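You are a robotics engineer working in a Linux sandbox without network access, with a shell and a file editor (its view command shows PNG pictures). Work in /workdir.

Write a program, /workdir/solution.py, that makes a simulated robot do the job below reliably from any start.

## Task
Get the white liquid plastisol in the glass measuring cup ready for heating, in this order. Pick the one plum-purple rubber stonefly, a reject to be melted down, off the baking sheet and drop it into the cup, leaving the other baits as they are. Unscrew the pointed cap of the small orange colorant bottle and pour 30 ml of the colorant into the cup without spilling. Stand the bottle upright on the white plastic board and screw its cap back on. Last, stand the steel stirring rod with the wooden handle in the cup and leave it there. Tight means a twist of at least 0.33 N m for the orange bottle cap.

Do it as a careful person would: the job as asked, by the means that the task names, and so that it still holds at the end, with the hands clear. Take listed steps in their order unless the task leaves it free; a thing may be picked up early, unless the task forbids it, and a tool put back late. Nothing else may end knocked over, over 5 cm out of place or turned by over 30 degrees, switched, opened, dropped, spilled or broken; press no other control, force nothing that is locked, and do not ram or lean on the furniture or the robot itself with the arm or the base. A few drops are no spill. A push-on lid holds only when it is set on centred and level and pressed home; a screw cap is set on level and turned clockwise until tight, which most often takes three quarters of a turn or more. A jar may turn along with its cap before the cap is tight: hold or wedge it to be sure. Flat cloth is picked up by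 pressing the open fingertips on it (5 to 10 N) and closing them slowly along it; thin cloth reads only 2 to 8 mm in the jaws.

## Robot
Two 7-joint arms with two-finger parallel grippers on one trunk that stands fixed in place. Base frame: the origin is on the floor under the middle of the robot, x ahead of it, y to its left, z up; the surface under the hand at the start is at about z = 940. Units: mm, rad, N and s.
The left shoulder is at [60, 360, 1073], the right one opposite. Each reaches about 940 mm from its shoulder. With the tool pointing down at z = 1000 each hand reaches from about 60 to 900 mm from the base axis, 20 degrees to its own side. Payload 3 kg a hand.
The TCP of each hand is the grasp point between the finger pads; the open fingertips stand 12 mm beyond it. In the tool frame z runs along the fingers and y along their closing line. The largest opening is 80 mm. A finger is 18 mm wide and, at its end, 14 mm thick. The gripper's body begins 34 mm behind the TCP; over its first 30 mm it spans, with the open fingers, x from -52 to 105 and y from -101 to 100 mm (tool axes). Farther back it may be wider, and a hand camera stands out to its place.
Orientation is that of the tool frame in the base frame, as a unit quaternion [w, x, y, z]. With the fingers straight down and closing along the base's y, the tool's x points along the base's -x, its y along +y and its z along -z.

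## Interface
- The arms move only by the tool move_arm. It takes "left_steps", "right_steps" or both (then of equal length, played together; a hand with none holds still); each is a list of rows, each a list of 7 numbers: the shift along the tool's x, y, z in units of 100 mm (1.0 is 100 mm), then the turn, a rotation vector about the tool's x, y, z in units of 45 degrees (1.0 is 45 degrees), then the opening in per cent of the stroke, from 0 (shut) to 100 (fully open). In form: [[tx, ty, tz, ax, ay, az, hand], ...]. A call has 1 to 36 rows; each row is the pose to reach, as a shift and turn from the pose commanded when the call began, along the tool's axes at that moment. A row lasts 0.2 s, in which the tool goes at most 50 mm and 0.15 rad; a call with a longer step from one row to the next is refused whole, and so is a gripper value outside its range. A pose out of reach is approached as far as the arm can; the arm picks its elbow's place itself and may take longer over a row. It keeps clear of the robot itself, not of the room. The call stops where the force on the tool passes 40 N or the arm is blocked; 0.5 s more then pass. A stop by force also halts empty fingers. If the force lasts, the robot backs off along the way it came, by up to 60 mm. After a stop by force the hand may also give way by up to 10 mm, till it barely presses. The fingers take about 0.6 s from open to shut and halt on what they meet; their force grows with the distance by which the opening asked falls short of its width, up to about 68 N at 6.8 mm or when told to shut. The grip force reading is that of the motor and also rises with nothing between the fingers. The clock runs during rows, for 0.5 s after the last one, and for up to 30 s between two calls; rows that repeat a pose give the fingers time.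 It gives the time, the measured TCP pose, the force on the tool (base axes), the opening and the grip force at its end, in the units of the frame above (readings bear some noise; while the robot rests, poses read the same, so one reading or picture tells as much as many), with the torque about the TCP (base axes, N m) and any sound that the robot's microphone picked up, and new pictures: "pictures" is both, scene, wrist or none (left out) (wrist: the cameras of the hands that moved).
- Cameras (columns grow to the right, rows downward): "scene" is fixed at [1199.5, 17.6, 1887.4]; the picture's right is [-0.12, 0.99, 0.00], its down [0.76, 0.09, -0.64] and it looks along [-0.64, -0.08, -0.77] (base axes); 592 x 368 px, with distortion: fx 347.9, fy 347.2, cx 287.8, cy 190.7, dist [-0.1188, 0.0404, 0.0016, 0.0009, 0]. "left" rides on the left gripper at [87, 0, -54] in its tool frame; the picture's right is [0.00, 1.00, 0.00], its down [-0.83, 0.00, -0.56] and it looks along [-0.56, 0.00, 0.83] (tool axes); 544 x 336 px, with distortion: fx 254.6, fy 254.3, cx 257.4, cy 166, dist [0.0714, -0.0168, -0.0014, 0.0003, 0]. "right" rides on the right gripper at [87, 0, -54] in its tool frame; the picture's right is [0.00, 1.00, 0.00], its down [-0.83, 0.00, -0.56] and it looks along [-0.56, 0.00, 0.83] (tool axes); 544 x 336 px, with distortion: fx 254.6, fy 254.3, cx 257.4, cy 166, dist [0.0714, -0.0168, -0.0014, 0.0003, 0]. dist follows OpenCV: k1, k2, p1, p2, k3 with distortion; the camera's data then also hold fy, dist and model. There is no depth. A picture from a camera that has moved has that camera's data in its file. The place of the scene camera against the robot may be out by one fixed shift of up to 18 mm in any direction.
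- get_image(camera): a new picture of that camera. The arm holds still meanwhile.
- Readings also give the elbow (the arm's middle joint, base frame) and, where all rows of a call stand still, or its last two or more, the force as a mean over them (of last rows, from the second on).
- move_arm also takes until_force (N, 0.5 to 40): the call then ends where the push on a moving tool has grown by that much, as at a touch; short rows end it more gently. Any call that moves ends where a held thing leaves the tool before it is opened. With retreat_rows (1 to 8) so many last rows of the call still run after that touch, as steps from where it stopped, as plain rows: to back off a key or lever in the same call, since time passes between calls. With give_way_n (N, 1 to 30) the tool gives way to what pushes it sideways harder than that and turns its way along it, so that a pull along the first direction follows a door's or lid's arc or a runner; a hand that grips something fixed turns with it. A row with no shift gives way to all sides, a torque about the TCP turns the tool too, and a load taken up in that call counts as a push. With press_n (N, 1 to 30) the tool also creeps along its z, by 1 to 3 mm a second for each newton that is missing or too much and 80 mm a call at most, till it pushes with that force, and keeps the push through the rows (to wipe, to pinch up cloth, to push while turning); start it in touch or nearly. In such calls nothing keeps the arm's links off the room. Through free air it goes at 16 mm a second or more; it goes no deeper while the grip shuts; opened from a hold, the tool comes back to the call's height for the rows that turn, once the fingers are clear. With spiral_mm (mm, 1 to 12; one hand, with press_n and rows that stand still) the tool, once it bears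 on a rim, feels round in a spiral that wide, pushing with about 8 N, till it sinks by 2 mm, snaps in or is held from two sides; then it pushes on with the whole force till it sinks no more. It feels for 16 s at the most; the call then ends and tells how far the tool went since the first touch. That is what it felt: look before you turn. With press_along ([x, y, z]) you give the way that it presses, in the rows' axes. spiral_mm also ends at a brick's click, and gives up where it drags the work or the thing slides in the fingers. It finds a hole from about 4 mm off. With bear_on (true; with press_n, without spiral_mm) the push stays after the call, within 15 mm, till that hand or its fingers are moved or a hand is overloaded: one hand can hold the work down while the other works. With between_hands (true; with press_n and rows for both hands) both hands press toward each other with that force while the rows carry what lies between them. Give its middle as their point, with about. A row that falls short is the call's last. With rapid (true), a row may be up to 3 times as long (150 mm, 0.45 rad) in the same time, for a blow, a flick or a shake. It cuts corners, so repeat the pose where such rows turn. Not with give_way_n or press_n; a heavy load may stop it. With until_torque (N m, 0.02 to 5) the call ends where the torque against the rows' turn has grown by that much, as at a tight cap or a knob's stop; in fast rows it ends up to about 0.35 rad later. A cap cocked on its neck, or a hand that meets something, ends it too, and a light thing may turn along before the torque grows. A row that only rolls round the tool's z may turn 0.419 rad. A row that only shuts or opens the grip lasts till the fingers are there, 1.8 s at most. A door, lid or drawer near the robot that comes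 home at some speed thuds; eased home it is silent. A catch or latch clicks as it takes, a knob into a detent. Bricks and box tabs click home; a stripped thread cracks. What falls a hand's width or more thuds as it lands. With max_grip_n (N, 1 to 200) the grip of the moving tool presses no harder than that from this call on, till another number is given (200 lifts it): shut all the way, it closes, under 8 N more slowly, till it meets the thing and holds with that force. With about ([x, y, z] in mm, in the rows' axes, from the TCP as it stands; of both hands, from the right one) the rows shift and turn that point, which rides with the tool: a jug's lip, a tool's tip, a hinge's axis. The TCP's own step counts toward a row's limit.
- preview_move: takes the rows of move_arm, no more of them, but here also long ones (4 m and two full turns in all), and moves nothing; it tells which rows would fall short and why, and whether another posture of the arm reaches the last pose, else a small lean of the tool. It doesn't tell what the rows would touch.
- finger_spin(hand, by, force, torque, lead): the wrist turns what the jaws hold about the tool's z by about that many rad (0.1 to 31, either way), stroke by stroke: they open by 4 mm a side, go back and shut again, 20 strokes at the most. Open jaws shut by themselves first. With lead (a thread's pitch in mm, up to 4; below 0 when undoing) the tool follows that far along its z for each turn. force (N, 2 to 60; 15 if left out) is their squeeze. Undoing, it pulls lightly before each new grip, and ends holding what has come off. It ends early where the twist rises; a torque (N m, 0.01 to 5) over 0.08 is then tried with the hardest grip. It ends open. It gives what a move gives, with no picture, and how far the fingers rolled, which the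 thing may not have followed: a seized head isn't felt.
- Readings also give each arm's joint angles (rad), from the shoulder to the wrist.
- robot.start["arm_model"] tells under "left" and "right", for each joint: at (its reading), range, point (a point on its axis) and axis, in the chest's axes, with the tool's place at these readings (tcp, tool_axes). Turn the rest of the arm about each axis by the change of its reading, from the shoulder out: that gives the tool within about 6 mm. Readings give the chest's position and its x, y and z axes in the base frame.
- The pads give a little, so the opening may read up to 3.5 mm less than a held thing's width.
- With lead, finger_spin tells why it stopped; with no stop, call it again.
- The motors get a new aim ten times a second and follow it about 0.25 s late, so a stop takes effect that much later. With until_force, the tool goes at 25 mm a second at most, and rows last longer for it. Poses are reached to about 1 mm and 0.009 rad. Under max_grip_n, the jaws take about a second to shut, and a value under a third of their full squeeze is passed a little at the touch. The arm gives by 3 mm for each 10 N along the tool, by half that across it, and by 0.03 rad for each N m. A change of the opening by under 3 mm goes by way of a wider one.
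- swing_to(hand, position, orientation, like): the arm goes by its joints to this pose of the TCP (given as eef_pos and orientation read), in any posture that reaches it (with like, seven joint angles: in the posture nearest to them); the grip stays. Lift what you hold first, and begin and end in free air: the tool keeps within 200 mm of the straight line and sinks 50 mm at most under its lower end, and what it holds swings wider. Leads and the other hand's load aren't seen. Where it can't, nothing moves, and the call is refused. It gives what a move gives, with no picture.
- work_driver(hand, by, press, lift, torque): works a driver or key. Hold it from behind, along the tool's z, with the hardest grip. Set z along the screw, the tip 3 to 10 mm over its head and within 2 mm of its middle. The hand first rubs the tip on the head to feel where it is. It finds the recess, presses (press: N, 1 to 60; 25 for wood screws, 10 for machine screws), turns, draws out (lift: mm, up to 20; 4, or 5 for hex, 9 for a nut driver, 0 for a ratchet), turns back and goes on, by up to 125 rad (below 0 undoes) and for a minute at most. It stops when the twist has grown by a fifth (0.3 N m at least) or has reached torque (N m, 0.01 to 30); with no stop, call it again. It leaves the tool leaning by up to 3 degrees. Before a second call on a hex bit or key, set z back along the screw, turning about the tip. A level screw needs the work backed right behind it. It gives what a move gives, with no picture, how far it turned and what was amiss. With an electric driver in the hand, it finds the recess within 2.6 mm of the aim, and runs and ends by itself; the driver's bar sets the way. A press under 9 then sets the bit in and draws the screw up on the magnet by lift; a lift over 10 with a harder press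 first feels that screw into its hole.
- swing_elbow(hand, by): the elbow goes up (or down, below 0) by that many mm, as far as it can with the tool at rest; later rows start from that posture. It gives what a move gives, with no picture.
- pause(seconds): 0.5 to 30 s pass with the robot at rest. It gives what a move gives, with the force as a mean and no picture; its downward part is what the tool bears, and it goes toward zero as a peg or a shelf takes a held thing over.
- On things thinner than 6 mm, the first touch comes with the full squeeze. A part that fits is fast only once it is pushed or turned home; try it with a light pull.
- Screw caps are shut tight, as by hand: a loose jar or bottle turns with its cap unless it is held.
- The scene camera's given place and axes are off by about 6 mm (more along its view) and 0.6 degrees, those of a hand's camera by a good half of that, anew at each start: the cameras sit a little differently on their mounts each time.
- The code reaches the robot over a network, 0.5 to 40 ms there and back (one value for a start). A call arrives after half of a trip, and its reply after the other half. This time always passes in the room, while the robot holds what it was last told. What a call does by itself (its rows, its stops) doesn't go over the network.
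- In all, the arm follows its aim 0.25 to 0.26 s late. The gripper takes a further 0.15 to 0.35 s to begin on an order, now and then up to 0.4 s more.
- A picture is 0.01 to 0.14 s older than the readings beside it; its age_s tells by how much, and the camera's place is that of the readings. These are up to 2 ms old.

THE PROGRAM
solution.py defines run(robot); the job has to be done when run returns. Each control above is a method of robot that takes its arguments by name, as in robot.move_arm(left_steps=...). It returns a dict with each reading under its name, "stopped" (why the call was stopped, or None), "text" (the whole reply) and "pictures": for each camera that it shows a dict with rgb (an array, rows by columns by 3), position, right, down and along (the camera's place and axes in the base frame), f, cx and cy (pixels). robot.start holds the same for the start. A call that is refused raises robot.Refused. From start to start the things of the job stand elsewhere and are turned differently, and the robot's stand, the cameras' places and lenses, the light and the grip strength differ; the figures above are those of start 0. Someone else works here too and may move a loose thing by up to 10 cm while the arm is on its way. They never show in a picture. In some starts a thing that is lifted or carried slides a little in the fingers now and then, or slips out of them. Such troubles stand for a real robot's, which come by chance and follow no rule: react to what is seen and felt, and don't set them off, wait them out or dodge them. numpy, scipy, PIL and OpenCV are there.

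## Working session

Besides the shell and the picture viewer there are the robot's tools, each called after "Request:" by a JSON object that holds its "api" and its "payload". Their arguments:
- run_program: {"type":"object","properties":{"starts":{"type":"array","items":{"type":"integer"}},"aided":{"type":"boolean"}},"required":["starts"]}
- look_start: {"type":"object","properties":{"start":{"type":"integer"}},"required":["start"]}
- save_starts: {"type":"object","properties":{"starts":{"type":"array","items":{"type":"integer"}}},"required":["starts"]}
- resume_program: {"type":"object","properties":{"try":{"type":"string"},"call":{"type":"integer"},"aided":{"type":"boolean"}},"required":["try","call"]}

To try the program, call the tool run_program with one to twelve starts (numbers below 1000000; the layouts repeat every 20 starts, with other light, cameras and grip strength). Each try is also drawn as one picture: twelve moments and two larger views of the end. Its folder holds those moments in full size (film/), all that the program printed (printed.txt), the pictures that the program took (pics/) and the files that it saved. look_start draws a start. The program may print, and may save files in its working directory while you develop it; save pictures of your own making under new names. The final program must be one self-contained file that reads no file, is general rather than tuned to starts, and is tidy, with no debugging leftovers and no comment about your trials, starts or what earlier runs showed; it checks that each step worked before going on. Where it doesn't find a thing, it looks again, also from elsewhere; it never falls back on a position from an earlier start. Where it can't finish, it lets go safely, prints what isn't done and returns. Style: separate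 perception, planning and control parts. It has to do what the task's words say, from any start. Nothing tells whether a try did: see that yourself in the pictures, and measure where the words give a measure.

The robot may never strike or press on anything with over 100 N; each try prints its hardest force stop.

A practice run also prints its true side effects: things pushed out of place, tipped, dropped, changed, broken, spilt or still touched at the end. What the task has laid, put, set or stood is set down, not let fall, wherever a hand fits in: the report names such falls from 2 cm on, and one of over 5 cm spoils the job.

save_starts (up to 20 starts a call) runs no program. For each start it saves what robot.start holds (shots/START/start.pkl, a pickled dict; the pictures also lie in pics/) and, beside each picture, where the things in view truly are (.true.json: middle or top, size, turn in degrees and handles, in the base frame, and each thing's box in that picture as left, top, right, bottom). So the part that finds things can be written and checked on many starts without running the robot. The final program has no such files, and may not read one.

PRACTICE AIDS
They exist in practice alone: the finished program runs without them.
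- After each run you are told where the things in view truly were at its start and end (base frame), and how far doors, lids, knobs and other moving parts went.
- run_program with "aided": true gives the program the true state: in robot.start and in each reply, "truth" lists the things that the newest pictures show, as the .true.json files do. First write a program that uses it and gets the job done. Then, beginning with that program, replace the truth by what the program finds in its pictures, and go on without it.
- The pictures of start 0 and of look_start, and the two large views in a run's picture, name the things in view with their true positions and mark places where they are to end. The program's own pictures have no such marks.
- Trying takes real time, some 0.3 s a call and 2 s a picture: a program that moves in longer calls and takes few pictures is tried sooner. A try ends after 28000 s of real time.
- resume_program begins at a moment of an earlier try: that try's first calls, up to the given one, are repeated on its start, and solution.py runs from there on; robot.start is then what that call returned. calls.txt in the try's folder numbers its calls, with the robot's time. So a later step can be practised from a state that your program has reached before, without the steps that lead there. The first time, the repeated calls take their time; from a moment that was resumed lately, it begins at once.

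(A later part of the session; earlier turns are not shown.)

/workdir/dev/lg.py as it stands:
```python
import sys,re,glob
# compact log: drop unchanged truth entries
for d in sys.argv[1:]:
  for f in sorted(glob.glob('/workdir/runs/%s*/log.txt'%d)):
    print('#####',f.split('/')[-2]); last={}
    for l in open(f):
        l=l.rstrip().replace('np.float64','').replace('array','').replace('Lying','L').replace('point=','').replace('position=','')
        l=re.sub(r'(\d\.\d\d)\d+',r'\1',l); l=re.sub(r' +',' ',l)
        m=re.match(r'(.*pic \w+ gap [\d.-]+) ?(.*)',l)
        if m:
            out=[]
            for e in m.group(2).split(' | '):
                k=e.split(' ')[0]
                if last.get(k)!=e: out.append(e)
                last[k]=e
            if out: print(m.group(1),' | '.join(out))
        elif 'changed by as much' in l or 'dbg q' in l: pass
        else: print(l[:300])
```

Request:
{"api": "run_program", "payload": {"starts": [101,102,103,104,105,106,108,110,111,112,118,119], "aided": true}}

```text
start 101: the program ran to its end; ended at 301 s after 129 calls; force stops 0; side effects: dropper orange/cap on the floor; picture: runs/015_start101/film.png
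truly, at the start (base frame, mm): plum stonefly middle [704.0, 218.0, 947.0], turned 37.0 degrees; measuring cup middle [424.0, -29.0, 998.0], turned 36.0 degrees; orange colorant bottle middle [469.0, -141.0, 1003.0], turned -59.0 degrees; white board top [742.0, -262.0, 950.0], turned -45.0 degrees; stirring rod middle [374.0, 94.0, 948.0], turned -146.0 degrees; orange bottle cap middle [469.0, -141.0, 1080.0], turned -59.0 degrees; tub lid middle [703.0, 90.0, 999.0], turned -45.0 degrees; plastisol puck middle [703.0, 90.0, 967.0], turned -45.0 degrees; bait tub middle [703.0, 90.0, 974.0], turned -45.0 degrees
truly, at the end (base frame, mm): measuring cup middle [424.0, -29.0, 998.0], turned 36.0 degrees; orange colorant bottle middle [694.0, -252.0, 1014.0], turned -45.0 degrees; white board top [742.0, -262.0, 950.0], turned -45.0 degrees; stirring rod middle [418.0, -43.0, 1035.0], turned 49.0 degrees; black stonefly middle [640.0, 356.0, 947.0], turned 10.0 degrees; black stonefly middle [659.0, 393.0, 947.0], turned 5.0 degrees; brown stonefly middle [701.0, 359.0, 947.0], turned 125.0 degrees; brown stonefly middle [726.0, 324.0, 947.0], turned 105.0 degrees
truly, parts that move: hook drawer slides from 0 (shut) to 300 (open) mm: 0 at the start, 0 to 0 on the way, 0 at the end; tool drawer slides from 0 (shut) to 300 (open) mm: 0 at the start, 0 to 0 on the way, 0 at the end
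Done.

start 102: the program ran to its end; ended at 297 s after 129 calls; force stops 0; side effects: none; picture: runs/015_start102/film.png
truly, at the start (base frame, mm): plum stonefly middle [704.0, 218.0, 947.0], turned 37.0 degrees; measuring cup middle [371.0, -8.0, 998.0], turned 136.0 degrees; orange colorant bottle middle [503.0, -105.0, 1003.0], turned 68.0 degrees; white board top [742.0, -262.0, 950.0], turned -45.0 degrees; stirring rod middle [317.0, 143.0, 948.0], turned -115.0 degrees; orange bottle cap middle [503.0, -105.0, 1080.0], turned 68.0 degrees; tub lid middle [703.0, 90.0, 999.0], turned -45.0 degrees; plastisol puck middle [703.0, 90.0, 967.0], turned -45.0 degrees; bait tub middle [703.0, 90.0, 974.0], turned -45.0 degrees; black stonefly middle [640.0, 356.0, 947.0], turned 10.0 degrees; baking sheet middle [752.0, 195.0, 952.0], turned -43.0 degrees; brown stonefly middle [725.0, 324.0, 947.0], turned 105.0 degrees; brown stonefly middle [701.0, 359.0, 947.0], turned 125.0 degrees; black stonefly middle [659.0, 393.0, 947.0], turned 5.0 degrees; amber grub middle [771.0, 81.0, 949.0]; lime stonefly middle [815.0, 240.0, 948.0]
truly, at the end (base frame, mm): measuring cup middle [371.0, -8.0, 998.0], turned 136.0 degrees; orange colorant bottle middle [648.0, -210.0, 1014.0], turned 89.0 degrees; white board top [742.0, -262.0, 950.0], turned -45.0 degrees; stirring rod middle [332.0, -17.0, 1035.0], turned 45.0 degrees; orange bottle cap middle [648.0, -210.0, 1091.0], turned -35.0 degrees
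truly, parts that move: hook drawer slides from 0 (shut) to 300 (open) mm: 0 at the start, 0 to 0 on the way, 0 at the end; tool drawer slides from 0 (shut) to 300 (open) mm: 0 at the start, 0 to 0 on the way, 0 at the end
Done.

start 103: the program ran to its end; ended at 0 s after 1 calls; force stops 0; side effects: none; picture: runs/015_start103/film.png
truly, at the start (base frame, mm): plum stonefly middle [739.0, 183.0, 947.0], turned 37.0 degrees; measuring cup middle [546.0, 2.0, 998.0], turned 131.0 degrees; orange colorant bottle middle [440.0, -65.0, 1003.0], turned 45.0 degrees; white board top [778.0, -297.0, 950.0], turned -45.0 degrees; stirring rod middle [408.0, 120.0, 948.0], turned -88.0 degrees; orange bottle cap middle [440.0, -65.0, 1080.0], turned 45.0 degrees; black stonefly middle [675.0, 321.0, 947.0], turned 10.0 degrees; black stonefly middle [695.0, 358.0, 947.0], turned 5.0 degrees; brown stonefly middle [737.0, 324.0, 947.0], turned 125.0 degrees; brown stonefly middle [761.0, 289.0, 947.0], turned 105.0 degrees; tub lid middle [738.0, 55.0, 999.0], turned -45.0 degrees; plastic board middle [778.0, -297.0, 945.0], turned -45.0 degrees; baking sheet middle [788.0, 160.0, 952.0], turned -43.0 degrees; plastisol puck middle [738.0, 55.0, 967.0], turned -45.0 degrees; bait tub middle [738.0, 55.0, 974.0], turned -45.0 degrees
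truly, at the end (base frame, mm): plum stonefly middle [739.0, 183.0, 947.0], turned 37.0 degrees; measuring cup middle [546.0, 2.0, 998.0], turned 131.0 degrees; orange colorant bottle middle [440.0, -65.0, 1003.0], turned 45.0 degrees; white board top [778.0, -297.0, 950.0], turned -45.0 degrees; stirring rod middle [408.0, 120.0, 948.0], turned -88.0 degrees; orange bottle cap middle [440.0, -65.0, 1080.0], turned 45.0 degrees; black stonefly middle [675.0, 321.0, 947.0], turned 10.0 degrees; black stonefly middle [695.0, 358.0, 947.0], turned 5.0 degrees; brown stonefly middle [737.0, 324.0, 947.0], turned 125.0 degrees; brown stonefly middle [761.0, 289.0, 947.0], turned 105.0 degrees; tub lid middle [738.0, 55.0, 999.0], turned -45.0 degrees; plastic board middle [778.0, -297.0, 945.0], turned -45.0 degrees; baking sheet middle [788.0, 160.0, 952.0], turned -43.0 degrees; plastisol puck middle [738.0, 55.0, 967.0], turned -45.0 degrees; bait tub middle [738.0, 55.0, 974.0], turned -45.0 degrees
Not done: finding the things; dropping the stonefly into the cup; unscrewing the cap; pouring the colorant; standing the bottle on the board; screwing the cap on; standing the rod in the cup. Reason: move_arm was refused: 100.25 is not a number from 0 to 100.

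start 104: the program ran to its end; ended at 329 s after 139 calls; force stops 0; side effects: none; picture: runs/015_start104/film.png
truly, at the start (base frame, mm): plum stonefly middle [739.0, 183.0, 947.0], turned 37.0 degrees; measuring cup middle [451.0, 84.0, 998.0], turned 44.0 degrees; orange colorant bottle middle [424.0, -59.0, 1003.0], turned -112.0 degrees; white board top [778.0, -297.0, 950.0], turned -45.0 degrees; stirring rod middle [414.0, 209.0, 948.0], turned 48.0 degrees; orange bottle cap middle [424.0, -59.0, 1080.0], turned -112.0 degrees; tub lid middle [738.0, 55.0, 999.0], turned -45.0 degrees; black stonefly middle [675.0, 321.0, 947.0], turned 10.0 degrees
truly, at the end (base frame, mm): measuring cup middle [451.0, 84.0, 998.0], turned 44.0 degrees; orange colorant bottle middle [684.0, -247.0, 1014.0], turned -91.0 degrees; white board top [778.0, -297.0, 950.0], turned -45.0 degrees; stirring rod middle [414.0, 209.0, 948.0], turned 48.0 degrees; orange bottle cap middle [684.0, -247.0, 1091.0], turned 129.0 degrees; hook drawer middle [553.0, -7.0, 835.0], slid to 0.0 (shut 0.0, open 300.0); tub lid middle [738.0, 55.0, 999.0], turned -45.0 degrees; plastisol puck middle [738.0, 55.0, 967.0], turned -45.0 degrees; bait tub middle [738.0, 55.0, 974.0], turned -45.0 degrees; baking sheet middle [788.0, 160.0, 952.0], turned -43.0 degrees; lime stonefly middle [850.0, 204.0, 948.0]; amber grub middle [807.0, 46.0, 949.0]; lime stonefly middle [871.0, 224.0, 948.0]; olive grub middle [832.0, 60.0, 949.0], turned -43.0 degrees; olive grub middle [846.0, 73.0, 949.0], turned -43.0 degrees; lime stonefly middle [895.0, 243.0, 948.0]
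truly, parts that move: hook drawer slides from 0 (shut) to 300 (open) mm: 0 at the start, 0 to 0 on the way, 0 at the end; tool drawer slides from 0 (shut) to 300 (open) mm: 0 at the start, 0 to 0 on the way, 0 at the end
Trying again: the rod is no longer where it was.
Trying again: the rod is no longer where it was.
Trying again: the rod is no longer where it was.
Trying again: the rod is no longer where it was.
Not done: standing the rod in the cup. Reason: the rod is no longer where it was.

start 105: the program ran to its end; ended at 282 s after 127 calls; force stops 1, the hardest at 40 N; side effects: none; picture: runs/015_start105/film.png
truly, at the start (base frame, mm): plum stonefly middle [704.0, 218.0, 947.0], turned 37.0 degrees; measuring cup middle [431.0, 69.0, 998.0], turned 1.0 degrees; orange colorant bottle middle [566.0, 5.0, 1003.0], turned -42.0 degrees; white board top [743.0, -261.0, 950.0], turned -45.0 degrees; stirring rod middle [338.0, 141.0, 948.0], turned 45.0 degrees; orange bottle cap middle [566.0, 5.0, 1080.0], turned -42.0 degrees
truly, at the end (base frame, mm): measuring cup middle [431.0, 69.0, 998.0], turned 1.0 degrees; orange colorant bottle middle [672.0, -230.0, 1014.0], turned -27.0 degrees; white board top [743.0, -261.0, 950.0], turned -45.0 degrees; stirring rod middle [433.0, 41.0, 1035.0], turned 62.0 degrees; orange bottle cap middle [672.0, -230.0, 1091.0], turned -142.0 degrees; black stonefly middle [640.0, 357.0, 947.0], turned 10.0 degrees; black stonefly middle [659.0, 393.0, 947.0], turned 5.0 degrees; brown stonefly middle [701.0, 359.0, 947.0], turned 125.0 degrees; brown stonefly middle [726.0, 324.0, 947.0], turned 105.0 degrees
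truly, parts that move: hook drawer slides from 0 (shut) to 300 (open) mm: 0 at the start, 0 to 0 on the way, 0 at the end; tool drawer slides from 0 (shut) to 300 (open) mm: 0 at the start, 0 to 0 on the way, 0 at the end
Done.

start 106: the program ran to its end; ended at 0 s after 1 calls; force stops 0; side effects: none; picture: runs/015_start106/film.png
truly, at the start (base frame, mm): plum stonefly middle [704.0, 218.0, 947.0], turned 37.0 degrees; measuring cup middle [406.0, 34.0, 998.0], turned -154.0 degrees; orange colorant bottle middle [557.0, -116.0, 1003.0], turned -140.0 degrees; white board top [743.0, -261.0, 950.0], turned -45.0 degrees; stirring rod middle [314.0, 140.0, 948.0], turned 48.0 degrees; orange bottle cap middle [557.0, -116.0, 1080.0], turned -140.0 degrees; tub lid middle [703.0, 91.0, 999.0], turned -45.0 degrees; plastisol puck middle [703.0, 91.0, 967.0], turned -45.0 degrees; bait tub middle [703.0, 91.0, 974.0], turned -45.0 degrees; black stonefly middle [640.0, 357.0, 947.0], turned 10.0 degrees
truly, at the end (base frame, mm): plum stonefly middle [704.0, 218.0, 947.0], turned 37.0 degrees; measuring cup middle [406.0, 34.0, 998.0], turned -154.0 degrees; orange colorant bottle middle [557.0, -116.0, 1003.0], turned -140.0 degrees; white board top [743.0, -261.0, 950.0], turned -45.0 degrees; stirring rod middle [314.0, 140.0, 948.0], turned 48.0 degrees; orange bottle cap middle [557.0, -116.0, 1080.0], turned -140.0 degrees; tub lid middle [703.0, 91.0, 999.0], turned -45.0 degrees; plastisol puck middle [703.0, 91.0, 967.0], turned -45.0 degrees; bait tub middle [703.0, 91.0, 974.0], turned -45.0 degrees; black stonefly middle [640.0, 357.0, 947.0], turned 10.0 degrees
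Not done: finding the things; dropping the stonefly into the cup; unscrewing the cap; pouring the colorant; standing the bottle on the board; screwing the cap on; standing the rod in the cup. Reason: move_arm was refused: 100.25 is not a number from 0 to 100.

start 108: the program ran to its end; ended at 290 s after 128 calls; force stops 0; side effects: none; picture: runs/015_start108/film.png
truly, at the start (base frame, mm): plum stonefly middle [704.0, 218.0, 947.0], turned 37.0 degrees; measuring cup middle [419.0, -43.0, 998.0], turned 144.0 degrees; orange colorant bottle middle [522.0, 28.0, 1003.0], turned 8.0 degrees; white board top [742.0, -262.0, 950.0], turned -45.0 degrees; stirring rod middle [327.0, 93.0, 948.0], turned -109.0 degrees; orange bottle cap middle [522.0, 28.0, 1080.0], turned 8.0 degrees
truly, at the end (base frame, mm): measuring cup middle [419.0, -43.0, 998.0], turned 144.0 degrees; orange colorant bottle middle [673.0, -181.0, 1014.0], turned 40.0 degrees; white board top [742.0, -262.0, 950.0], turned -45.0 degrees; stirring rod middle [380.0, -56.0, 1035.0], turned 47.0 degrees; orange bottle cap middle [673.0, -181.0, 1091.0], turned 127.0 degrees
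truly, parts that move: hook drawer slides from 0 (shut) to 300 (open) mm: 0 at the start, 0 to 0 on the way, 0 at the end; tool drawer slides from 0 (shut) to 300 (open) mm: 0 at the start, 0 to 0 on the way, 0 at the end
Done.

start 110: the program ran to its end; ended at 323 s after 141 calls; force stops 0; side effects: none; picture: runs/015_start110/film.png
truly, at the start (base frame, mm): plum stonefly middle [739.0, 183.0, 947.0], turned 37.0 degrees; measuring cup middle [408.0, 6.0, 998.0], turned 34.0 degrees; orange colorant bottle middle [553.0, -163.0, 1003.0], turned -160.0 degrees; white board top [778.0, -297.0, 950.0], turned -45.0 degrees; stirring rod middle [374.0, 105.0, 948.0], turned 45.0 degrees; orange bottle cap middle [553.0, -163.0, 1080.0], turned -160.0 degrees; plastic board middle [778.0, -297.0, 945.0], turned -45.0 degrees
truly, at the end (base frame, mm): measuring cup middle [408.0, 6.0, 998.0], turned 34.0 degrees; orange colorant bottle middle [685.0, -247.0, 1014.0], turned -165.0 degrees; white board top [778.0, -297.0, 950.0], turned -45.0 degrees; stirring rod middle [374.0, 105.0, 948.0], turned 45.0 degrees; hook drawer middle [553.0, -7.0, 835.0], slid to 0.0 (shut 0.0, open 300.0); black stonefly middle [675.0, 321.0, 947.0], turned 10.0 degrees; tub lid middle [738.0, 55.0, 999.0], turned -45.0 degrees; plastisol puck middle [738.0, 55.0, 967.0], turned -45.0 degrees; bait tub middle [738.0, 55.0, 974.0], turned -45.0 degrees; orange bottle cap middle [685.0, -247.0, 1091.0], turned 106.0 degrees; black stonefly middle [695.0, 357.0, 947.0], turned 5.0 degrees; brown stonefly middle [737.0, 323.0, 947.0], turned 125.0 degrees; brown stonefly middle [761.0, 288.0, 947.0], turned 105.0 degrees; baking sheet middle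 [788.0, 160.0, 952.0], turned -43.0 degrees; amber grub middle [807.0, 46.0, 949.0]; olive grub middle [832.0, 60.0, 949.0], turned -43.0 degrees
truly, parts that move: hook drawer slides from 0 (shut) to 300 (open) mm: 0 at the start, 0 to 0 on the way, 0 at the end; tool drawer slides from 0 (shut) to 300 (open) mm: 0 at the start, 0 to 0 on the way, 0 at the end
Trying again: the rod is no longer where it was.
Trying again: the rod is no longer where it was.
Trying again: the rod is no longer where it was.
Trying again: the rod is no longer where it was.
Not done: standing the rod in the cup. Reason: the rod is no longer where it was.

start 111: the program ran to its end; ended at 0 s after 1 calls; force stops 0; side effects: none; picture: runs/015_start111/film.png
truly, at the start (base frame, mm): plum stonefly middle [704.0, 218.0, 947.0], turned 37.0 degrees; measuring cup middle [416.0, 110.0, 998.0], turned -142.0 degrees; orange colorant bottle middle [380.0, -40.0, 1003.0], turned 120.0 degrees; white board top [743.0, -261.0, 950.0], turned -45.0 degrees; stirring rod middle [388.0, 251.0, 948.0], turned 39.0 degrees; orange bottle cap middle [380.0, -40.0, 1080.0], turned 120.0 degrees; black stonefly middle [640.0, 357.0, 947.0], turned 10.0 degrees; black stonefly middle [659.0, 393.0, 947.0], turned 5.0 degrees; brown stonefly middle [701.0, 359.0, 947.0], turned 125.0 degrees; tub lid middle [703.0, 91.0, 999.0], turned -45.0 degrees; plastic board middle [743.0, -261.0, 945.0], turned -45.0 degrees; brown stonefly middle [725.0, 324.0, 947.0], turned 105.0 degrees; plastisol puck middle [703.0, 91.0, 967.0], turned -45.0 degrees; bait tub middle [703.0, 91.0, 974.0], turned -45.0 degrees; baking sheet middle [752.0, 195.0, 952.0], turned -43.0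 degrees
truly, at the end (base frame, mm): plum stonefly middle [704.0, 218.0, 947.0], turned 37.0 degrees; measuring cup middle [416.0, 110.0, 998.0], turned -142.0 degrees; orange colorant bottle middle [380.0, -40.0, 1003.0], turned 120.0 degrees; white board top [743.0, -261.0, 950.0], turned -45.0 degrees; stirring rod middle [388.0, 251.0, 948.0], turned 39.0 degrees; orange bottle cap middle [380.0, -40.0, 1080.0], turned 120.0 degrees; black stonefly middle [640.0, 357.0, 947.0], turned 10.0 degrees; black stonefly middle [659.0, 393.0, 947.0], turned 5.0 degrees; brown stonefly middle [701.0, 359.0, 947.0], turned 125.0 degrees; tub lid middle [703.0, 91.0, 999.0], turned -45.0 degrees; plastic board middle [743.0, -261.0, 945.0], turned -45.0 degrees; brown stonefly middle [725.0, 324.0, 947.0], turned 105.0 degrees; plastisol puck middle [703.0, 91.0, 967.0], turned -45.0 degrees; bait tub middle [703.0, 91.0, 974.0], turned -45.0 degrees; baking sheet middle [752.0, 195.0, 952.0], turned -43.0 degrees
Not done: finding the things; dropping the stonefly into the cup; unscrewing the cap; pouring the colorant; standing the bottle on the board; screwing the cap on; standing the rod in the cup. Reason: move_arm was refused: 100.25 is not a number from 0 to 100.

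start 112: the program ran to its end; ended at 282 s after 157 calls; force stops 0; side effects: none; picture: runs/015_start112/film.png
truly, at the start (base frame, mm): plum stonefly middle [704.0, 289.0, 947.0], turned 37.0 degrees; measuring cup middle [496.0, 117.0, 998.0], turned -41.0 degrees; orange colorant bottle middle [378.0, 76.0, 1003.0], turned 151.0 degrees; white board top [743.0, -191.0, 950.0], turned -45.0 degrees; stirring rod middle [307.0, 186.0, 948.0], turned 63.0 degrees; orange bottle cap middle [378.0, 76.0, 1080.0], turned 151.0 degrees; tub lid middle [703.0, 161.0, 999.0], turned -45.0 degrees
truly, at the end (base frame, mm): measuring cup middle [496.0, 117.0, 998.0], turned -41.0 degrees; orange colorant bottle middle [378.0, 76.0, 1003.0], turned 151.0 degrees; white board top [743.0, -191.0, 950.0], turned -45.0 degrees; stirring rod middle [307.0, 186.0, 948.0], turned 63.0 degrees; orange bottle cap middle [378.0, 76.0, 1080.0], turned 151.0 degrees; black stonefly middle [640.0, 427.0, 947.0], turned 10.0 degrees; plastic board middle [743.0, -191.0, 945.0], turned -45.0 degrees; black stonefly middle [659.0, 464.0, 947.0], turned 5.0 degrees; brown stonefly middle [701.0, 430.0, 947.0], turned 125.0 degrees; brown stonefly middle [725.0, 395.0, 947.0], turned 105.0 degrees; tub lid middle [703.0, 161.0, 999.0], turned -45.0 degrees
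truly, parts that move: tool drawer slides from 0 (shut) to 300 (open) mm: 0 at the start, 0 to 0 on the way, 0 at the end; hook drawer slides from 0 (shut) to 300 (open) mm: 0 at the start, 0 to 0 on the way, 0 at the end
Trying again: the bottle cannot be made out steadily.
Trying again: the bottle is not to be seen.
Trying again: the bottle cannot be made out steadily.
Not done: unscrewing the cap; pouring the colorant; standing the bottle on the board; screwing the cap on; standing the rod in the cup. Reason: the bottle cannot be made out steadily.

start 118: the program ran to its end; ended at 267 s after 101 calls; force stops 0; side effects: none; picture: runs/015_start118/film.png
truly, at the start (base frame, mm): plum stonefly middle [739.0, 183.0, 947.0], turned 37.0 degrees; measuring cup middle [482.0, 10.0, 998.0], turned -38.0 degrees; orange colorant bottle middle [563.0, -104.0, 1003.0], turned 141.0 degrees; white board top [778.0, -297.0, 950.0], turned -45.0 degrees; stirring rod middle [374.0, 105.0, 948.0], turned 45.0 degrees; orange bottle cap middle [563.0, -104.0, 1080.0], turned 141.0 degrees; tub lid middle [738.0, 55.0, 999.0], turned -45.0 degrees
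truly, at the end (base frame, mm): measuring cup middle [482.0, 10.0, 998.0], turned -38.0 degrees; orange colorant bottle middle [685.0, -287.0, 1014.0], turned 132.0 degrees; white board top [778.0, -297.0, 950.0], turned -45.0 degrees; stirring rod middle [374.0, 105.0, 948.0], turned 45.0 degrees; tub lid middle [738.0, 55.0, 999.0], turned -45.0 degrees
truly, parts that move: hook drawer slides from 0 (shut) to 300 (open) mm: 0 at the start, 0 to 0 on the way, 0 at the end; tool drawer slides from 0 (shut) to 300 (open) mm: 0 at the start, 0 to 0 on the way, 0 at the end
Not done: screwing the cap on; standing the rod in the cup. Reason: the left hand ended 88 mm short (stopped in row 14 (left hand): the arm was blocked (forearm on something outside); the commanded pose is now the measured one).

start 119: the program ran to its end; ended at 427 s after 171 calls; force stops 0; side effects: dropper orange tipped; dropper orange/cap on the floor; spilled 31 ml or g; board is still touched; something was spilt; picture: runs/015_start119/film.png
truly, at the start (base frame, mm): plum stonefly middle [704.0, 218.0, 947.0], turned 37.0 degrees; measuring cup middle [418.0, 5.0, 998.0], turned 82.0 degrees; orange colorant bottle middle [558.0, -97.0, 1003.0], turned -94.0 degrees; white board top [742.0, -262.0, 950.0], turned -45.0 degrees; stirring rod middle [440.0, 170.0, 948.0], turned 128.0 degrees; orange bottle cap middle [558.0, -97.0, 1080.0], turned -94.0 degrees
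truly, at the end (base frame, mm): measuring cup middle [418.0, 5.0, 998.0], turned 82.0 degrees; orange colorant bottle middle [708.0, -123.0, 973.0], turned -69.0 degrees; white board top [743.0, -262.0, 950.0], turned -45.0 degrees; stirring rod middle [569.0, -91.0, 948.0], turned -160.0 degrees; bait tub middle [703.0, 90.0, 974.0], turned -45.0 degrees; plastisol puck middle [703.0, 90.0, 967.0], turned -45.0 degrees; tub lid middle [703.0, 90.0, 999.0], turned -45.0 degrees; amber grub middle [771.0, 81.0, 949.0]; hook drawer middle [518.0, 29.0, 835.0], slid to 0.0 (shut 0.0, open 300.0); plastic board middle [743.0, -262.0, 945.0], turned -45.0 degrees; olive grub middle [839.0, 32.0, 949.0], turned -43.0 degrees; olive grub middle [796.0, 95.0, 949.0], turned -43.0 degrees; olive grub middle [853.0, 45.0, 949.0], turned -44.0 degrees; olive grub middle [811.0, 109.0, 949.0], turned -43.0 degrees; olive grub middle [868.0, 58.0, 949.0], turned -43.0 degrees; olive grub middle [827.0, 120.0, 949.0], turned -43.0 degrees
truly, parts that move: hook drawer slides from 0 (shut) to 300 (open) mm: 0 at the start, 0 to 0 on the way, 0 at the end; tool drawer slides from 0 (shut) to 300 (open) mm: 0 at the start, 0 to 0 on the way, 0 at the end
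Trying again: the fingers came down on something.
Trying again: the fingers came down on something.
Trying again: the fingers came down on something.
Trying again: the fingers came down on something.
Not done: standing the rod in the cup. Reason: the fingers came down on something.
```

```bash
cd /workdir; python3 dev/lg.py 015_start101 | sed -n '/step drop_fly/,$p' | cut -c1-220
```

```text
[20 35s 41] === step drop_fly
[24 41s 47] pic left gap 26.0 fly [704 218 947] y37 t0 l[-0.2 -2. 52. ]
[24 41s 47] fly L(([706.8 , 219.34, 948. ]), yaw=-2.52) L(([707.29, 220.78, 948. ]), yaw=-2.49)
[30 49s 58] pic left gap 6.2 fly [ 706 217 1126] y45 t59 l[-6.9 -0. 10.1]
[30 49s 58] fly gap 6.2 6.2
[32 53s 63] pic left gap 6.1 fly [ 401 -62 1163] y45 t33 l[-7.1 0.3 10.6]
[32 53s 63] cup [439.98 -18.39 940. ] 1.84
[34 54s 66] pic left gap 6.1 fly [ 434 -22 1088] y45 t22 l[-7. 0.3 10.1]
[34 54s 67] cup there [440.48 -16.89 940. ] 1.14
[39 62s 79] pic left gap 26.3 fly [432 -25 950] y44 t0
[39 62s 79] cup [440.48 -17.89 940. ] 1.83
[39 62s 79] === step open_bottle
[43 71s 91] stand L(([ 742.16, -251.88, 951. ]), yaw=(2.35)) Stand(pose=Pose(([ 696.19, -255.41, 1008. ]), yaw=(2.02), tilt=1.57), joints=([0.71, 0.91, 0.03, 1.18, 2.45, 0.63, 0.57]))
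[47 83s 106] pic right gap 47.8 cap [ 469 -141 1080] y-59 t0 r[-5. -0.3 45.2]
[47 83s 106] bottle [ 468.39 -141.01 940. ]
[50 90s 115] pic right gap 47.8 cap [ 469 -141 1080] y-59 t0 r[-1. -0.8 46.8]
[50 90s 115] bottle [ 468.78 -139.18 940. ]
[53 96s 121] cap gap 22.7
[54 96s 123] pic right gap 22.7 bottle [ 469 -140 1003] y-59 t0 r[-0.1 -0.2 68.4] | cap [ 469 -140 1080] y-59 t0 r[-0.4 -0.1 -8.6]
[57 100s 131] pic right gap 22.7 bottle [ 695 -255 1139] y-43 t1 r[ 0.3 -0.6 67.5] | cap [ 695 -254 1215] y-43 t1 r[ 0.1 0. -8.5]
[59 107s 143] ready [-0.01 0.42 0.78 1.72 2.28 0.5 0.48] [ 244.2 304.1 1336.5]
[60 108s 145] ! swing_elbow ['left hand out of reach, approached as far as the arm can: row 1']
[60 108s 145] ready [0.14 0.37 0.59 1.74 2.29 0.56 0.54] [ 230.8 288.8 1343.3]
[62 109s 148] pic left gap 79.6 bottle [ 695 -255 1139] y-43 t1 l[ 8.2 0.9 70.7] r[ 0.1 -0.8 67.8] | cap [ 695 -254 1216] y-43 t1 r[-0.1 -0.2 -9.2]
[64 114s 158] body gap 42.3 [0.45 0.85 0.53 1.06 2.09 0.33 0.62]
[65 114s 159] pic left gap 42.3 bottle [ 696 -254 1142] y-43 t0 l[ 5.7 -0. -3.9] r[-0.6 -0.6 67.8] | cap [ 695 -254 1219] y-43 t0 l[82.7 1.1 -3.1] r[ 0.1 0.1 -9.2]
[68 172s 267] ! finger_spin ['fingers rolled: -4.73', 'strokes: 5', 'stopped: it has come off its thread and is still held']
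[68 172s 267] unscrew ['fingers rolled: -4.73', 'strokes: 5', 'stopped: it has come off its thread and is still held'] [-2. 3.6 85.4]
[69 172s 269] pic right gap 23.1 bottle [ 696 -253 1143] y-45 t1 l[ 5.7 0. -4.5] r[ 1.1 -1.8 79.7] | cap [ 696 -254 1228] y-124 t1 l[90.7 0.6 -2.8] r[-0.4 0.5 -5.3]
[71 174s 273] pic left gap 42.1 bottle [ 696 -253 1143] y-45 t1 l[ 5.6 0.1 -4.6] | cap [ 696 -253 1264] y-124 t2 r[-0.2 0.8 -5.2]
[74 181s 295] pic right gap 22.7 bottle [ 696 -253 1143] y-45 t1 l[ 5.7 0.1 -4.6] | cap [ 651 -382 1247] y42 t1 r[ 0. -0. -4.5]
[74 181s 295] === step pour
[76 186s 317] pic left gap 42.1 bottle [ 475 32 1130] y-89 t61 l[ 5.9 0. -4.3] | cap [ 651 -382 1247] y42 t1 r[-0. 0.1 -4.6]
[76 186s 317] cup there [440.48 -19.39 940. ] 0.68
[78 188s 323] pic left gap 42.1 bottle [ 477 35 1118] y-70 t76 l[ 6.1 -0.1 -5. ]
[79 193s 342] === step stand_bottle
[79 193s 342] stand [0.45 0.84 0.53 1.08 2.09 0.33 0.63] [ 296.2 201.3 1232.3]
[80 194s 344] ! swing_elbow ['left hand out of reach, approached as far as the arm can: row 1']
[80 194s 344] stand [0.52 0.81 0.4 1.09 2.14 0.37 0.67] [ 285.6 189. 1236.8]
[81 194s 345] pic left gap 42.1 bottle [ 693 -253 1143] y-45 t1 l[ 6.1 0.1 -4.2] | cap [ 651 -382 1247] y42 t1 r[ 0.1 0. -4.6]
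[82 196s 350] room 37.36
[83 199s 356] stood True [ 1.41 -2.29 0.4 ] [0.5 0.97 0.39 1.12 2.3 0.5 0.43]
[87 203s 372] pic left gap 42.0 bottle [ 694 -252 1014] y-45 t0 l[ 5.6 0. -5.8] | cap [ 651 -382 1247] y42 t1 r[ 0. -0. -4.6]
[87 203s 372] === step close_bottle
[89 208s 392] pic right gap 22.7 bottle [ 694 -252 1014] y-45 t0 l[ 5.6 0.1 -5.8] | cap [ 696 -255 1136] y149 t1 r[-1. 0.6 -4.5]
[91 210s 401] cap set True [ 0. -0.4 143.1]
[92 235s 464] ! finger_spin ['heard: thud', 'fingers rolled: 3.84', 'strokes: 2', 'stopped: the grip shut on nothing']
[92 235s 464] screw ['fingers rolled: 3.84', 'strokes: 2', 'stopped: the grip shut on nothing'] [ -1. -1. 140.5]
[93 235s 465] pic left gap 42.0 bottle [ 694 -252 1014] y-45 t0 l[ 5.6 0.1 -5.8] r[-6.2 1.7 77.5]
[100 251s 490] === step stand_rod
[102 253s 493] pic left gap 79.8 bottle [ 694 -252 1014] y-45 t0
[102 253s 498] rod? L(([403.77, 113.29, 951. ]), yaw=-2.54) 2.54
[102 253s 498] rod L(([403.77, 113.29, 951. ]), yaw=-2.54) RodPlan(side='left', grip=Pose(([438.59, 136.78, 955. ]), yaw=(-2.54), tilt=(-0.13)), yaw=(0.87))
[107 266s 515] pic left gap 34.0 rod [374 94 948] y-146 t0 l[-66.9 0.9 77.7]
[107 266s 516] rod close L(([400.57, 111.63, 951. ]), yaw=-2.54) 2.68
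[111 272s 526] rod gap 17.1
[112 272s 527] pic left gap 17.1 rod [374 94 948] y-146 t0 l[-73.2 0. 17.2]
[114 275s 532] pic left gap 17.1 rod [ 377 94 1189] y-146 t0 l[-72.8 -0.1 17.1]
[118 285s 551] pic left gap 17.2 rod [ 417 -43 1178] y50 t78 l[-72.8 0.1 22.4]
[120 291s 567] rod down [-1.53 -0.7 -2.88]
[121 291s 569] pic left gap 17.2 fly [431 -26 950] y44 t0 | rod [ 413 -49 1051] y50 t62 l[-73.5 0.2 23.7]
[125 295s 578] pic left gap 33.8 fly [430 -26 950] y44 t0 | rod [ 418 -43 1035] y49 t51
[129 301s 586] PRINT Done.
```

```bash
cd /workdir; python3 dev/lg.py 015_start119 | sed -n '/step drop_fly/,$p' | cut -c1-220
```

```text
[20 34s 46] === step drop_fly
[24 40s 52] pic left gap 26.1 fly [704 218 947] y37 t0 l[-4.8 1. 55.2]
[24 40s 52] fly L(([706.06, 221.59, 948. ]), yaw=-2.48) L(([708.81, 222.09, 948. ]), yaw=-2.46)
[26 41s 54] pic left gap 26.1 fly [704 218 947] y37 t0 l[-6.1 -1.1 54.8]
[26 41s 54] fly L(([708.81, 222.09, 948. ]), yaw=-2.46) L(([709.26, 222.4 , 948. ]), yaw=-2.46)
[32 49s 66] pic left gap 6.3 fly [ 706 218 1128] y49 t27 l[-5.3 0.7 6.8]
[32 49s 66] fly gap 6.3 6.3
[34 52s 71] pic left gap 6.3 fly [ 381 -17 1166] y47 t40 l[-5.3 -0. 6.8]
[34 52s 71] cup [421.13 26.05 940. ] 1.84
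[36 54s 75] pic left gap 6.3 fly [ 419 23 1090] y47 t29 l[-5.6 0.1 7.1]
[36 54s 75] cup there [422.13 27.05 940. ] 1.23
[41 62s 86] pic left gap 26.3 fly [415 20 950] y46 t0
[41 62s 86] cup [420.63 26.05 940. ] 1.83
[41 62s 86] === step open_bottle
[45 70s 100] stand L(([ 739.93, -253.43, 951. ]), yaw=(2.35)) Stand(pose=Pose(([ 672.76, -235.75, 1008. ]), yaw=(2.10), tilt=1.57), joints=([0.7 , 0.79, 0.06, 1.38, 2.64, 0.65, 0.37]))
[49 82s 114] pic right gap 48.0 cap [ 558 -97 1080] y-94 t0 r[ 1. -1.3 46.7]
[49 82s 114] bottle [557. -97.51 940. ]
[52 89s 123] pic right gap 48.0 cap [ 558 -97 1080] y-94 t0 r[-0.5 0.1 47.7]
[52 89s 123] bottle [558.18 -97.8 940. ]
[55 94s 130] cap gap 22.8
[56 94s 131] pic right gap 22.8 bottle [ 558 -97 1003] y-94 t0 r[-0.4 0.4 68.1] | cap [ 558 -98 1080] y-94 t0 r[-0.3 -0.4 -8.9]
[59 98s 140] pic right gap 22.8 bottle [ 675 -235 1141] y-73 t0 r[-0.4 -0.2 67.6] | cap [ 675 -235 1217] y-73 t0 r[-0.1 -0.1 -8.4]
[61 106s 155] ready [-0.12 0.33 0.89 1.85 2.52 0.5 0.3 ] [ 219. 313.6 1354.5]
[62 107s 157] ! swing_elbow ['left hand out of reach, approached as far as the arm can: row 1']
[62 107s 157] ready [0.06 0.27 0.68 1.87 2.51 0.55 0.38] [ 204.8 299.2 1359.4]
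[64 108s 160] pic left gap 79.8 bottle [ 675 -235 1140] y-73 t0 l[ 6.2 -2.8 70.8] r[-0.3 -0.3 68.3] | cap [ 675 -235 1217] y-73 t0 l[83.2 -3.2 70.8] r[-0. -0.3 -8.7]
[66 112s 168] body gap 42.0 [0.35 0.74 0.59 1.25 2.46 0.31 0.27]
[67 112s 169] pic left gap 42.0 bottle [ 673 -235 1141] y-72 t1 l[ 5.9 0.3 -0.5] r[ 0.8 0.6 68.4] | cap [ 675 -235 1218] y-73 t1 l[82.9 -0.8 0.6] r[-0.2 -0. -8.6]
[70 160s 275] ! finger_spin ['fingers rolled: -7.67', 'strokes: 3', 'stopped: it has come off its thread and is still held']
[70 160s 275] unscrew ['fingers rolled: -7.67', 'strokes: 3', 'stopped: it has come off its thread and is still held'] [ 0.8 1.2 84.7]
[71 160s 276] pic right gap 23.0 bottle [ 673 -235 1143] y-73 t1 l[ 6. -0.2 -0.4] r[-1.1 0.2 78.7] | cap [ 672 -234 1230] y-7 t2 l[93. 0.5 -1.1] r[-1.6 -0.9 -8.3]
[73 161s 282] pic left gap 42.0 bottle [ 673 -235 1143] y-73 t1 l[ 5.9 -0.2 -0.4] | cap [ 672 -234 1265] y-7 t2 r[-0.9 -0.3 -7.8]
[76 168s 301] pic right gap 22.9 bottle [ 673 -235 1143] y-73 t1 l[ 6. -0.2 -0.4] | cap [ 650 -384 1249] y173 t2 r[-0.6 -0.4 -7.9]
[76 168s 301] === step pour
[78 173s 323] pic left gap 42.0 bottle [ 451 75 1127] y-149 t60 l[6.2 0.1 0.1] | cap [ 651 -384 1249] y173 t2 r[-1.3 -0.7 -7.9]
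[78 173s 323] cup there [418.13 24.55 940. ] 0.69
[80 175s 330] pic left gap 42.0 bottle [ 455 80 1114] y-167 t75 l[ 5.8 0.3 -0.2] | cap [ 651 -384 1249] y173 t2 r[-1.1 -0.8 -7.9]
[81 180s 355] === step stand_bottle
[81 180s 355] stand [0.33 0.75 0.62 1.25 2.44 0.3 0.27] [ 294.5 228.2 1260.7]
[82 182s 359] ! swing_elbow ['left hand out of reach, approached as far as the arm can: row 1']
[82 182s 359] stand [0.62 0.66 0.2 1.29 2.48 0.42 0.5 ] [ 258.6 199.4 1275.5]
[83 182s 360] pic left gap 41.7 bottle [ 673 -236 1142] y-73 t1 l[6.4 0.5 0.4] | cap [ 651 -384 1249] y173 t2 r[-1.4 -0.6 -7.9]
[84 184s 366] room 36.69
[85 186s 376] stood True [ 0.74 0.25 -0.3 ] [0.63 0.8 0.15 1.37 2.62 0.63 0.32]
[89 191s 401] pic left gap 43.0 bottle [ 671 -232 1014] y-62 t0 l[ 6.3 0.5 -4.4] | cap [ 651 -384 1249] y173 t2 r[-1.2 -0.8 -7.8]
[89 191s 401] === step close_bottle
[91 195s 424] pic right gap 22.9 bottle [ 671 -232 1014] y-62 t0 l[ 6.3 0.4 -4.2] | cap [ 673 -235 1140] y-76 t2 r[-0.6 -0.1 -7.6]
[93 198s 434] cap set True [ 0.9 0.2 140.2]
[94 262s 603] ! finger_spin ['heard: thud, thud, thud, thud', 'fingers rolled: 13.99', 'strokes: 6']
[94 262s 603] screw ['heard: thud, thud, thud, thud', 'fingers rolled: 13.99', 'strokes: 6'] [ -3.1 2.3 135.6]
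[95 262s 604] pic left gap 42.4 bottle [ 671 -232 1014] y-62 t0 l[ 6.3 0.3 -4.4] r[-0.8 1.1 72.6]
[101 274s 673] ! move_arm ['heard: thud']
[102 277s 743] === step stand_rod
[104 279s 751] pic left gap 79.6 bottle [ 708 -123 973] y-69 t90
[104 279s 755] rod? L(([461.51, 141.07, 951. ]), yaw=2.23) 2.53
[104 279s 755] rod L(([461.51, 141.07, 951. ]), yaw=2.23) None
[106 286s 767] shift (Pose(([421.5, 192.3, 955. ]), yaw=(-4.04), tilt=0.0), Pose(([ 540.43, -101.16, 955. ]), yaw=(-2.79), tilt=0.0), L(([601.51, -78.93, 951. ]), yaw=(-2.79)))
[111 297s 787] pic left gap 33.4 rod [440 170 948] y128 t0 l[29.4 -1.5 66.6]
[111 297s 788] rod close L(([459.53, 140.25, 951. ]), yaw=2.19) 1.89
[115 304s 800] steel gap 10.8
[118 310s 815] pic left gap 10.8 rod [569 -91 974] y-160 t0 l[30.3 -0.4 5.9]
[121 315s 862] rod L(([601.51, -78.93, 951. ]), yaw=(-2.79)) RodPlan(side='left', grip=Pose(([640.98, -64.56, 955. ]), yaw=(-2.79), tilt=(-0.13)), yaw=(0.91))
[125 320s 875] pic left gap 33.8 bottle [ 708 -123 973] y-69 t90 l[49.3 78. 36.4] | rod [569 -91 948] y-160 t0 l[-65.8 0.4 77.6]
[125 320s 877] rod close L(([599.5 , -80.72, 951. ]), yaw=-2.80) 2.78
[127 324s 902] PRINT Trying again: the fingers came down on something.
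[131 332s 925] pic left gap 33.8 bottle [ 708 -123 973] y-69 t90 | rod [569 -91 948] y-160 t0
[131 332s 932] rod? L(([601.19, -76.58, 951. ]), yaw=-2.77) 2.78
[131 332s 932] rod L(([601.19, -76.58, 951. ]), yaw=-2.77) RodPlan(side='left', grip=Pose(([640.41, -61.52, 955. ]), yaw=(-2.77), tilt=(-0.13)), yaw=(0.91))
[136 348s 956] pic left gap 33.8 bottle [ 708 -123 973] y-69 t90 l[46. 82.8 36.1] | rod [569 -91 948] y-160 t0 l[-67.4 2.9 77.7]
[136 348s 958] rod close L(([600.03, -80.72, 951. ]), yaw=-2.80) 2.76
[138 352s 977] PRINT Trying again: the fingers came down on something.
[142 360s 1000] pic left gap 33.8 bottle [ 708 -123 973] y-69 t90 | rod [569 -91 948] y-160 t0
[142 360s 1006] rod? L(([600.42, -77.12, 951. ]), yaw=-2.78) 2.78
[142 360s 1006] rod L(([600.42, -77.12, 951. ]), yaw=-2.78) RodPlan(side='left', grip=Pose(([639.76, -62.41, 955. ]), yaw=(-2.78), tilt=(-0.13)), yaw=(0.91))
[147 375s 1031] pic left gap 33.8 bottle [ 708 -123 973] y-69 t90 l[48.6 79.9 35.3] | rod [569 -91 948] y-160 t0 l[-65.6 0.8 76.4]
[147 375s 1032] rod close L(([600.2 , -80.94, 951. ]), yaw=-2.80) 2.74
[149 378s 1051] PRINT Trying again: the fingers came down on something.
[153 386s 1069] pic left gap 33.8 bottle [ 708 -123 973] y-69 t90 | rod [569 -91 948] y-160 t0
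[153 386s 1073] rod? L(([601.38, -76.89, 951. ]), yaw=-2.78) 2.79
[153 386s 1073] rod L(([601.38, -76.89, 951. ]), yaw=-2.78) RodPlan(side='left', grip=Pose(([640.72, -62.18, 955. ]), yaw=(-2.78), tilt=(-0.13)), yaw=(0.91))
[158 399s 1091] pic left gap 33.8 bottle [ 708 -123 973] y-69 t90 l[46.7 80.2 36.6] | rod [569 -91 948] y-160 t0 l[-67.1 1.1 78.6]
[158 399s 1092] rod close L(([599.89, -80.09, 951. ]), yaw=-2.79) 2.74
[160 403s 1105] PRINT Trying again: the fingers came down on something.
[164 411s 1122] pic left gap 33.8 bottle [ 708 -123 973] y-69 t90 | rod [569 -91 948] y-160 t0
[164 411s 1126] rod? L(([600.95, -77.21, 951. ]), yaw=-2.78) 2.79
[164 411s 1126] rod L(([600.95, -77.21, 951. ]), yaw=-2.78) RodPlan(side='left', grip=Pose(([640.29, -62.5 , 955. ]), yaw=(-2.78), tilt=(-0.13)), yaw=(0.91))
[169 423s 1143] pic left gap 33.8 bottle [ 708 -123 973] y-69 t90 l[48.9 80. 35.5] | rod [569 -91 948] y-160 t0 l[-65.1 1.2 77.2]
[169 423s 1144] rod close L(([600.73, -81.03, 951. ]), yaw=-2.80) 2.74
[171 427s 1161] PRINT Not done: standing the rod in the cup. Reason: the fingers came down on something.
```

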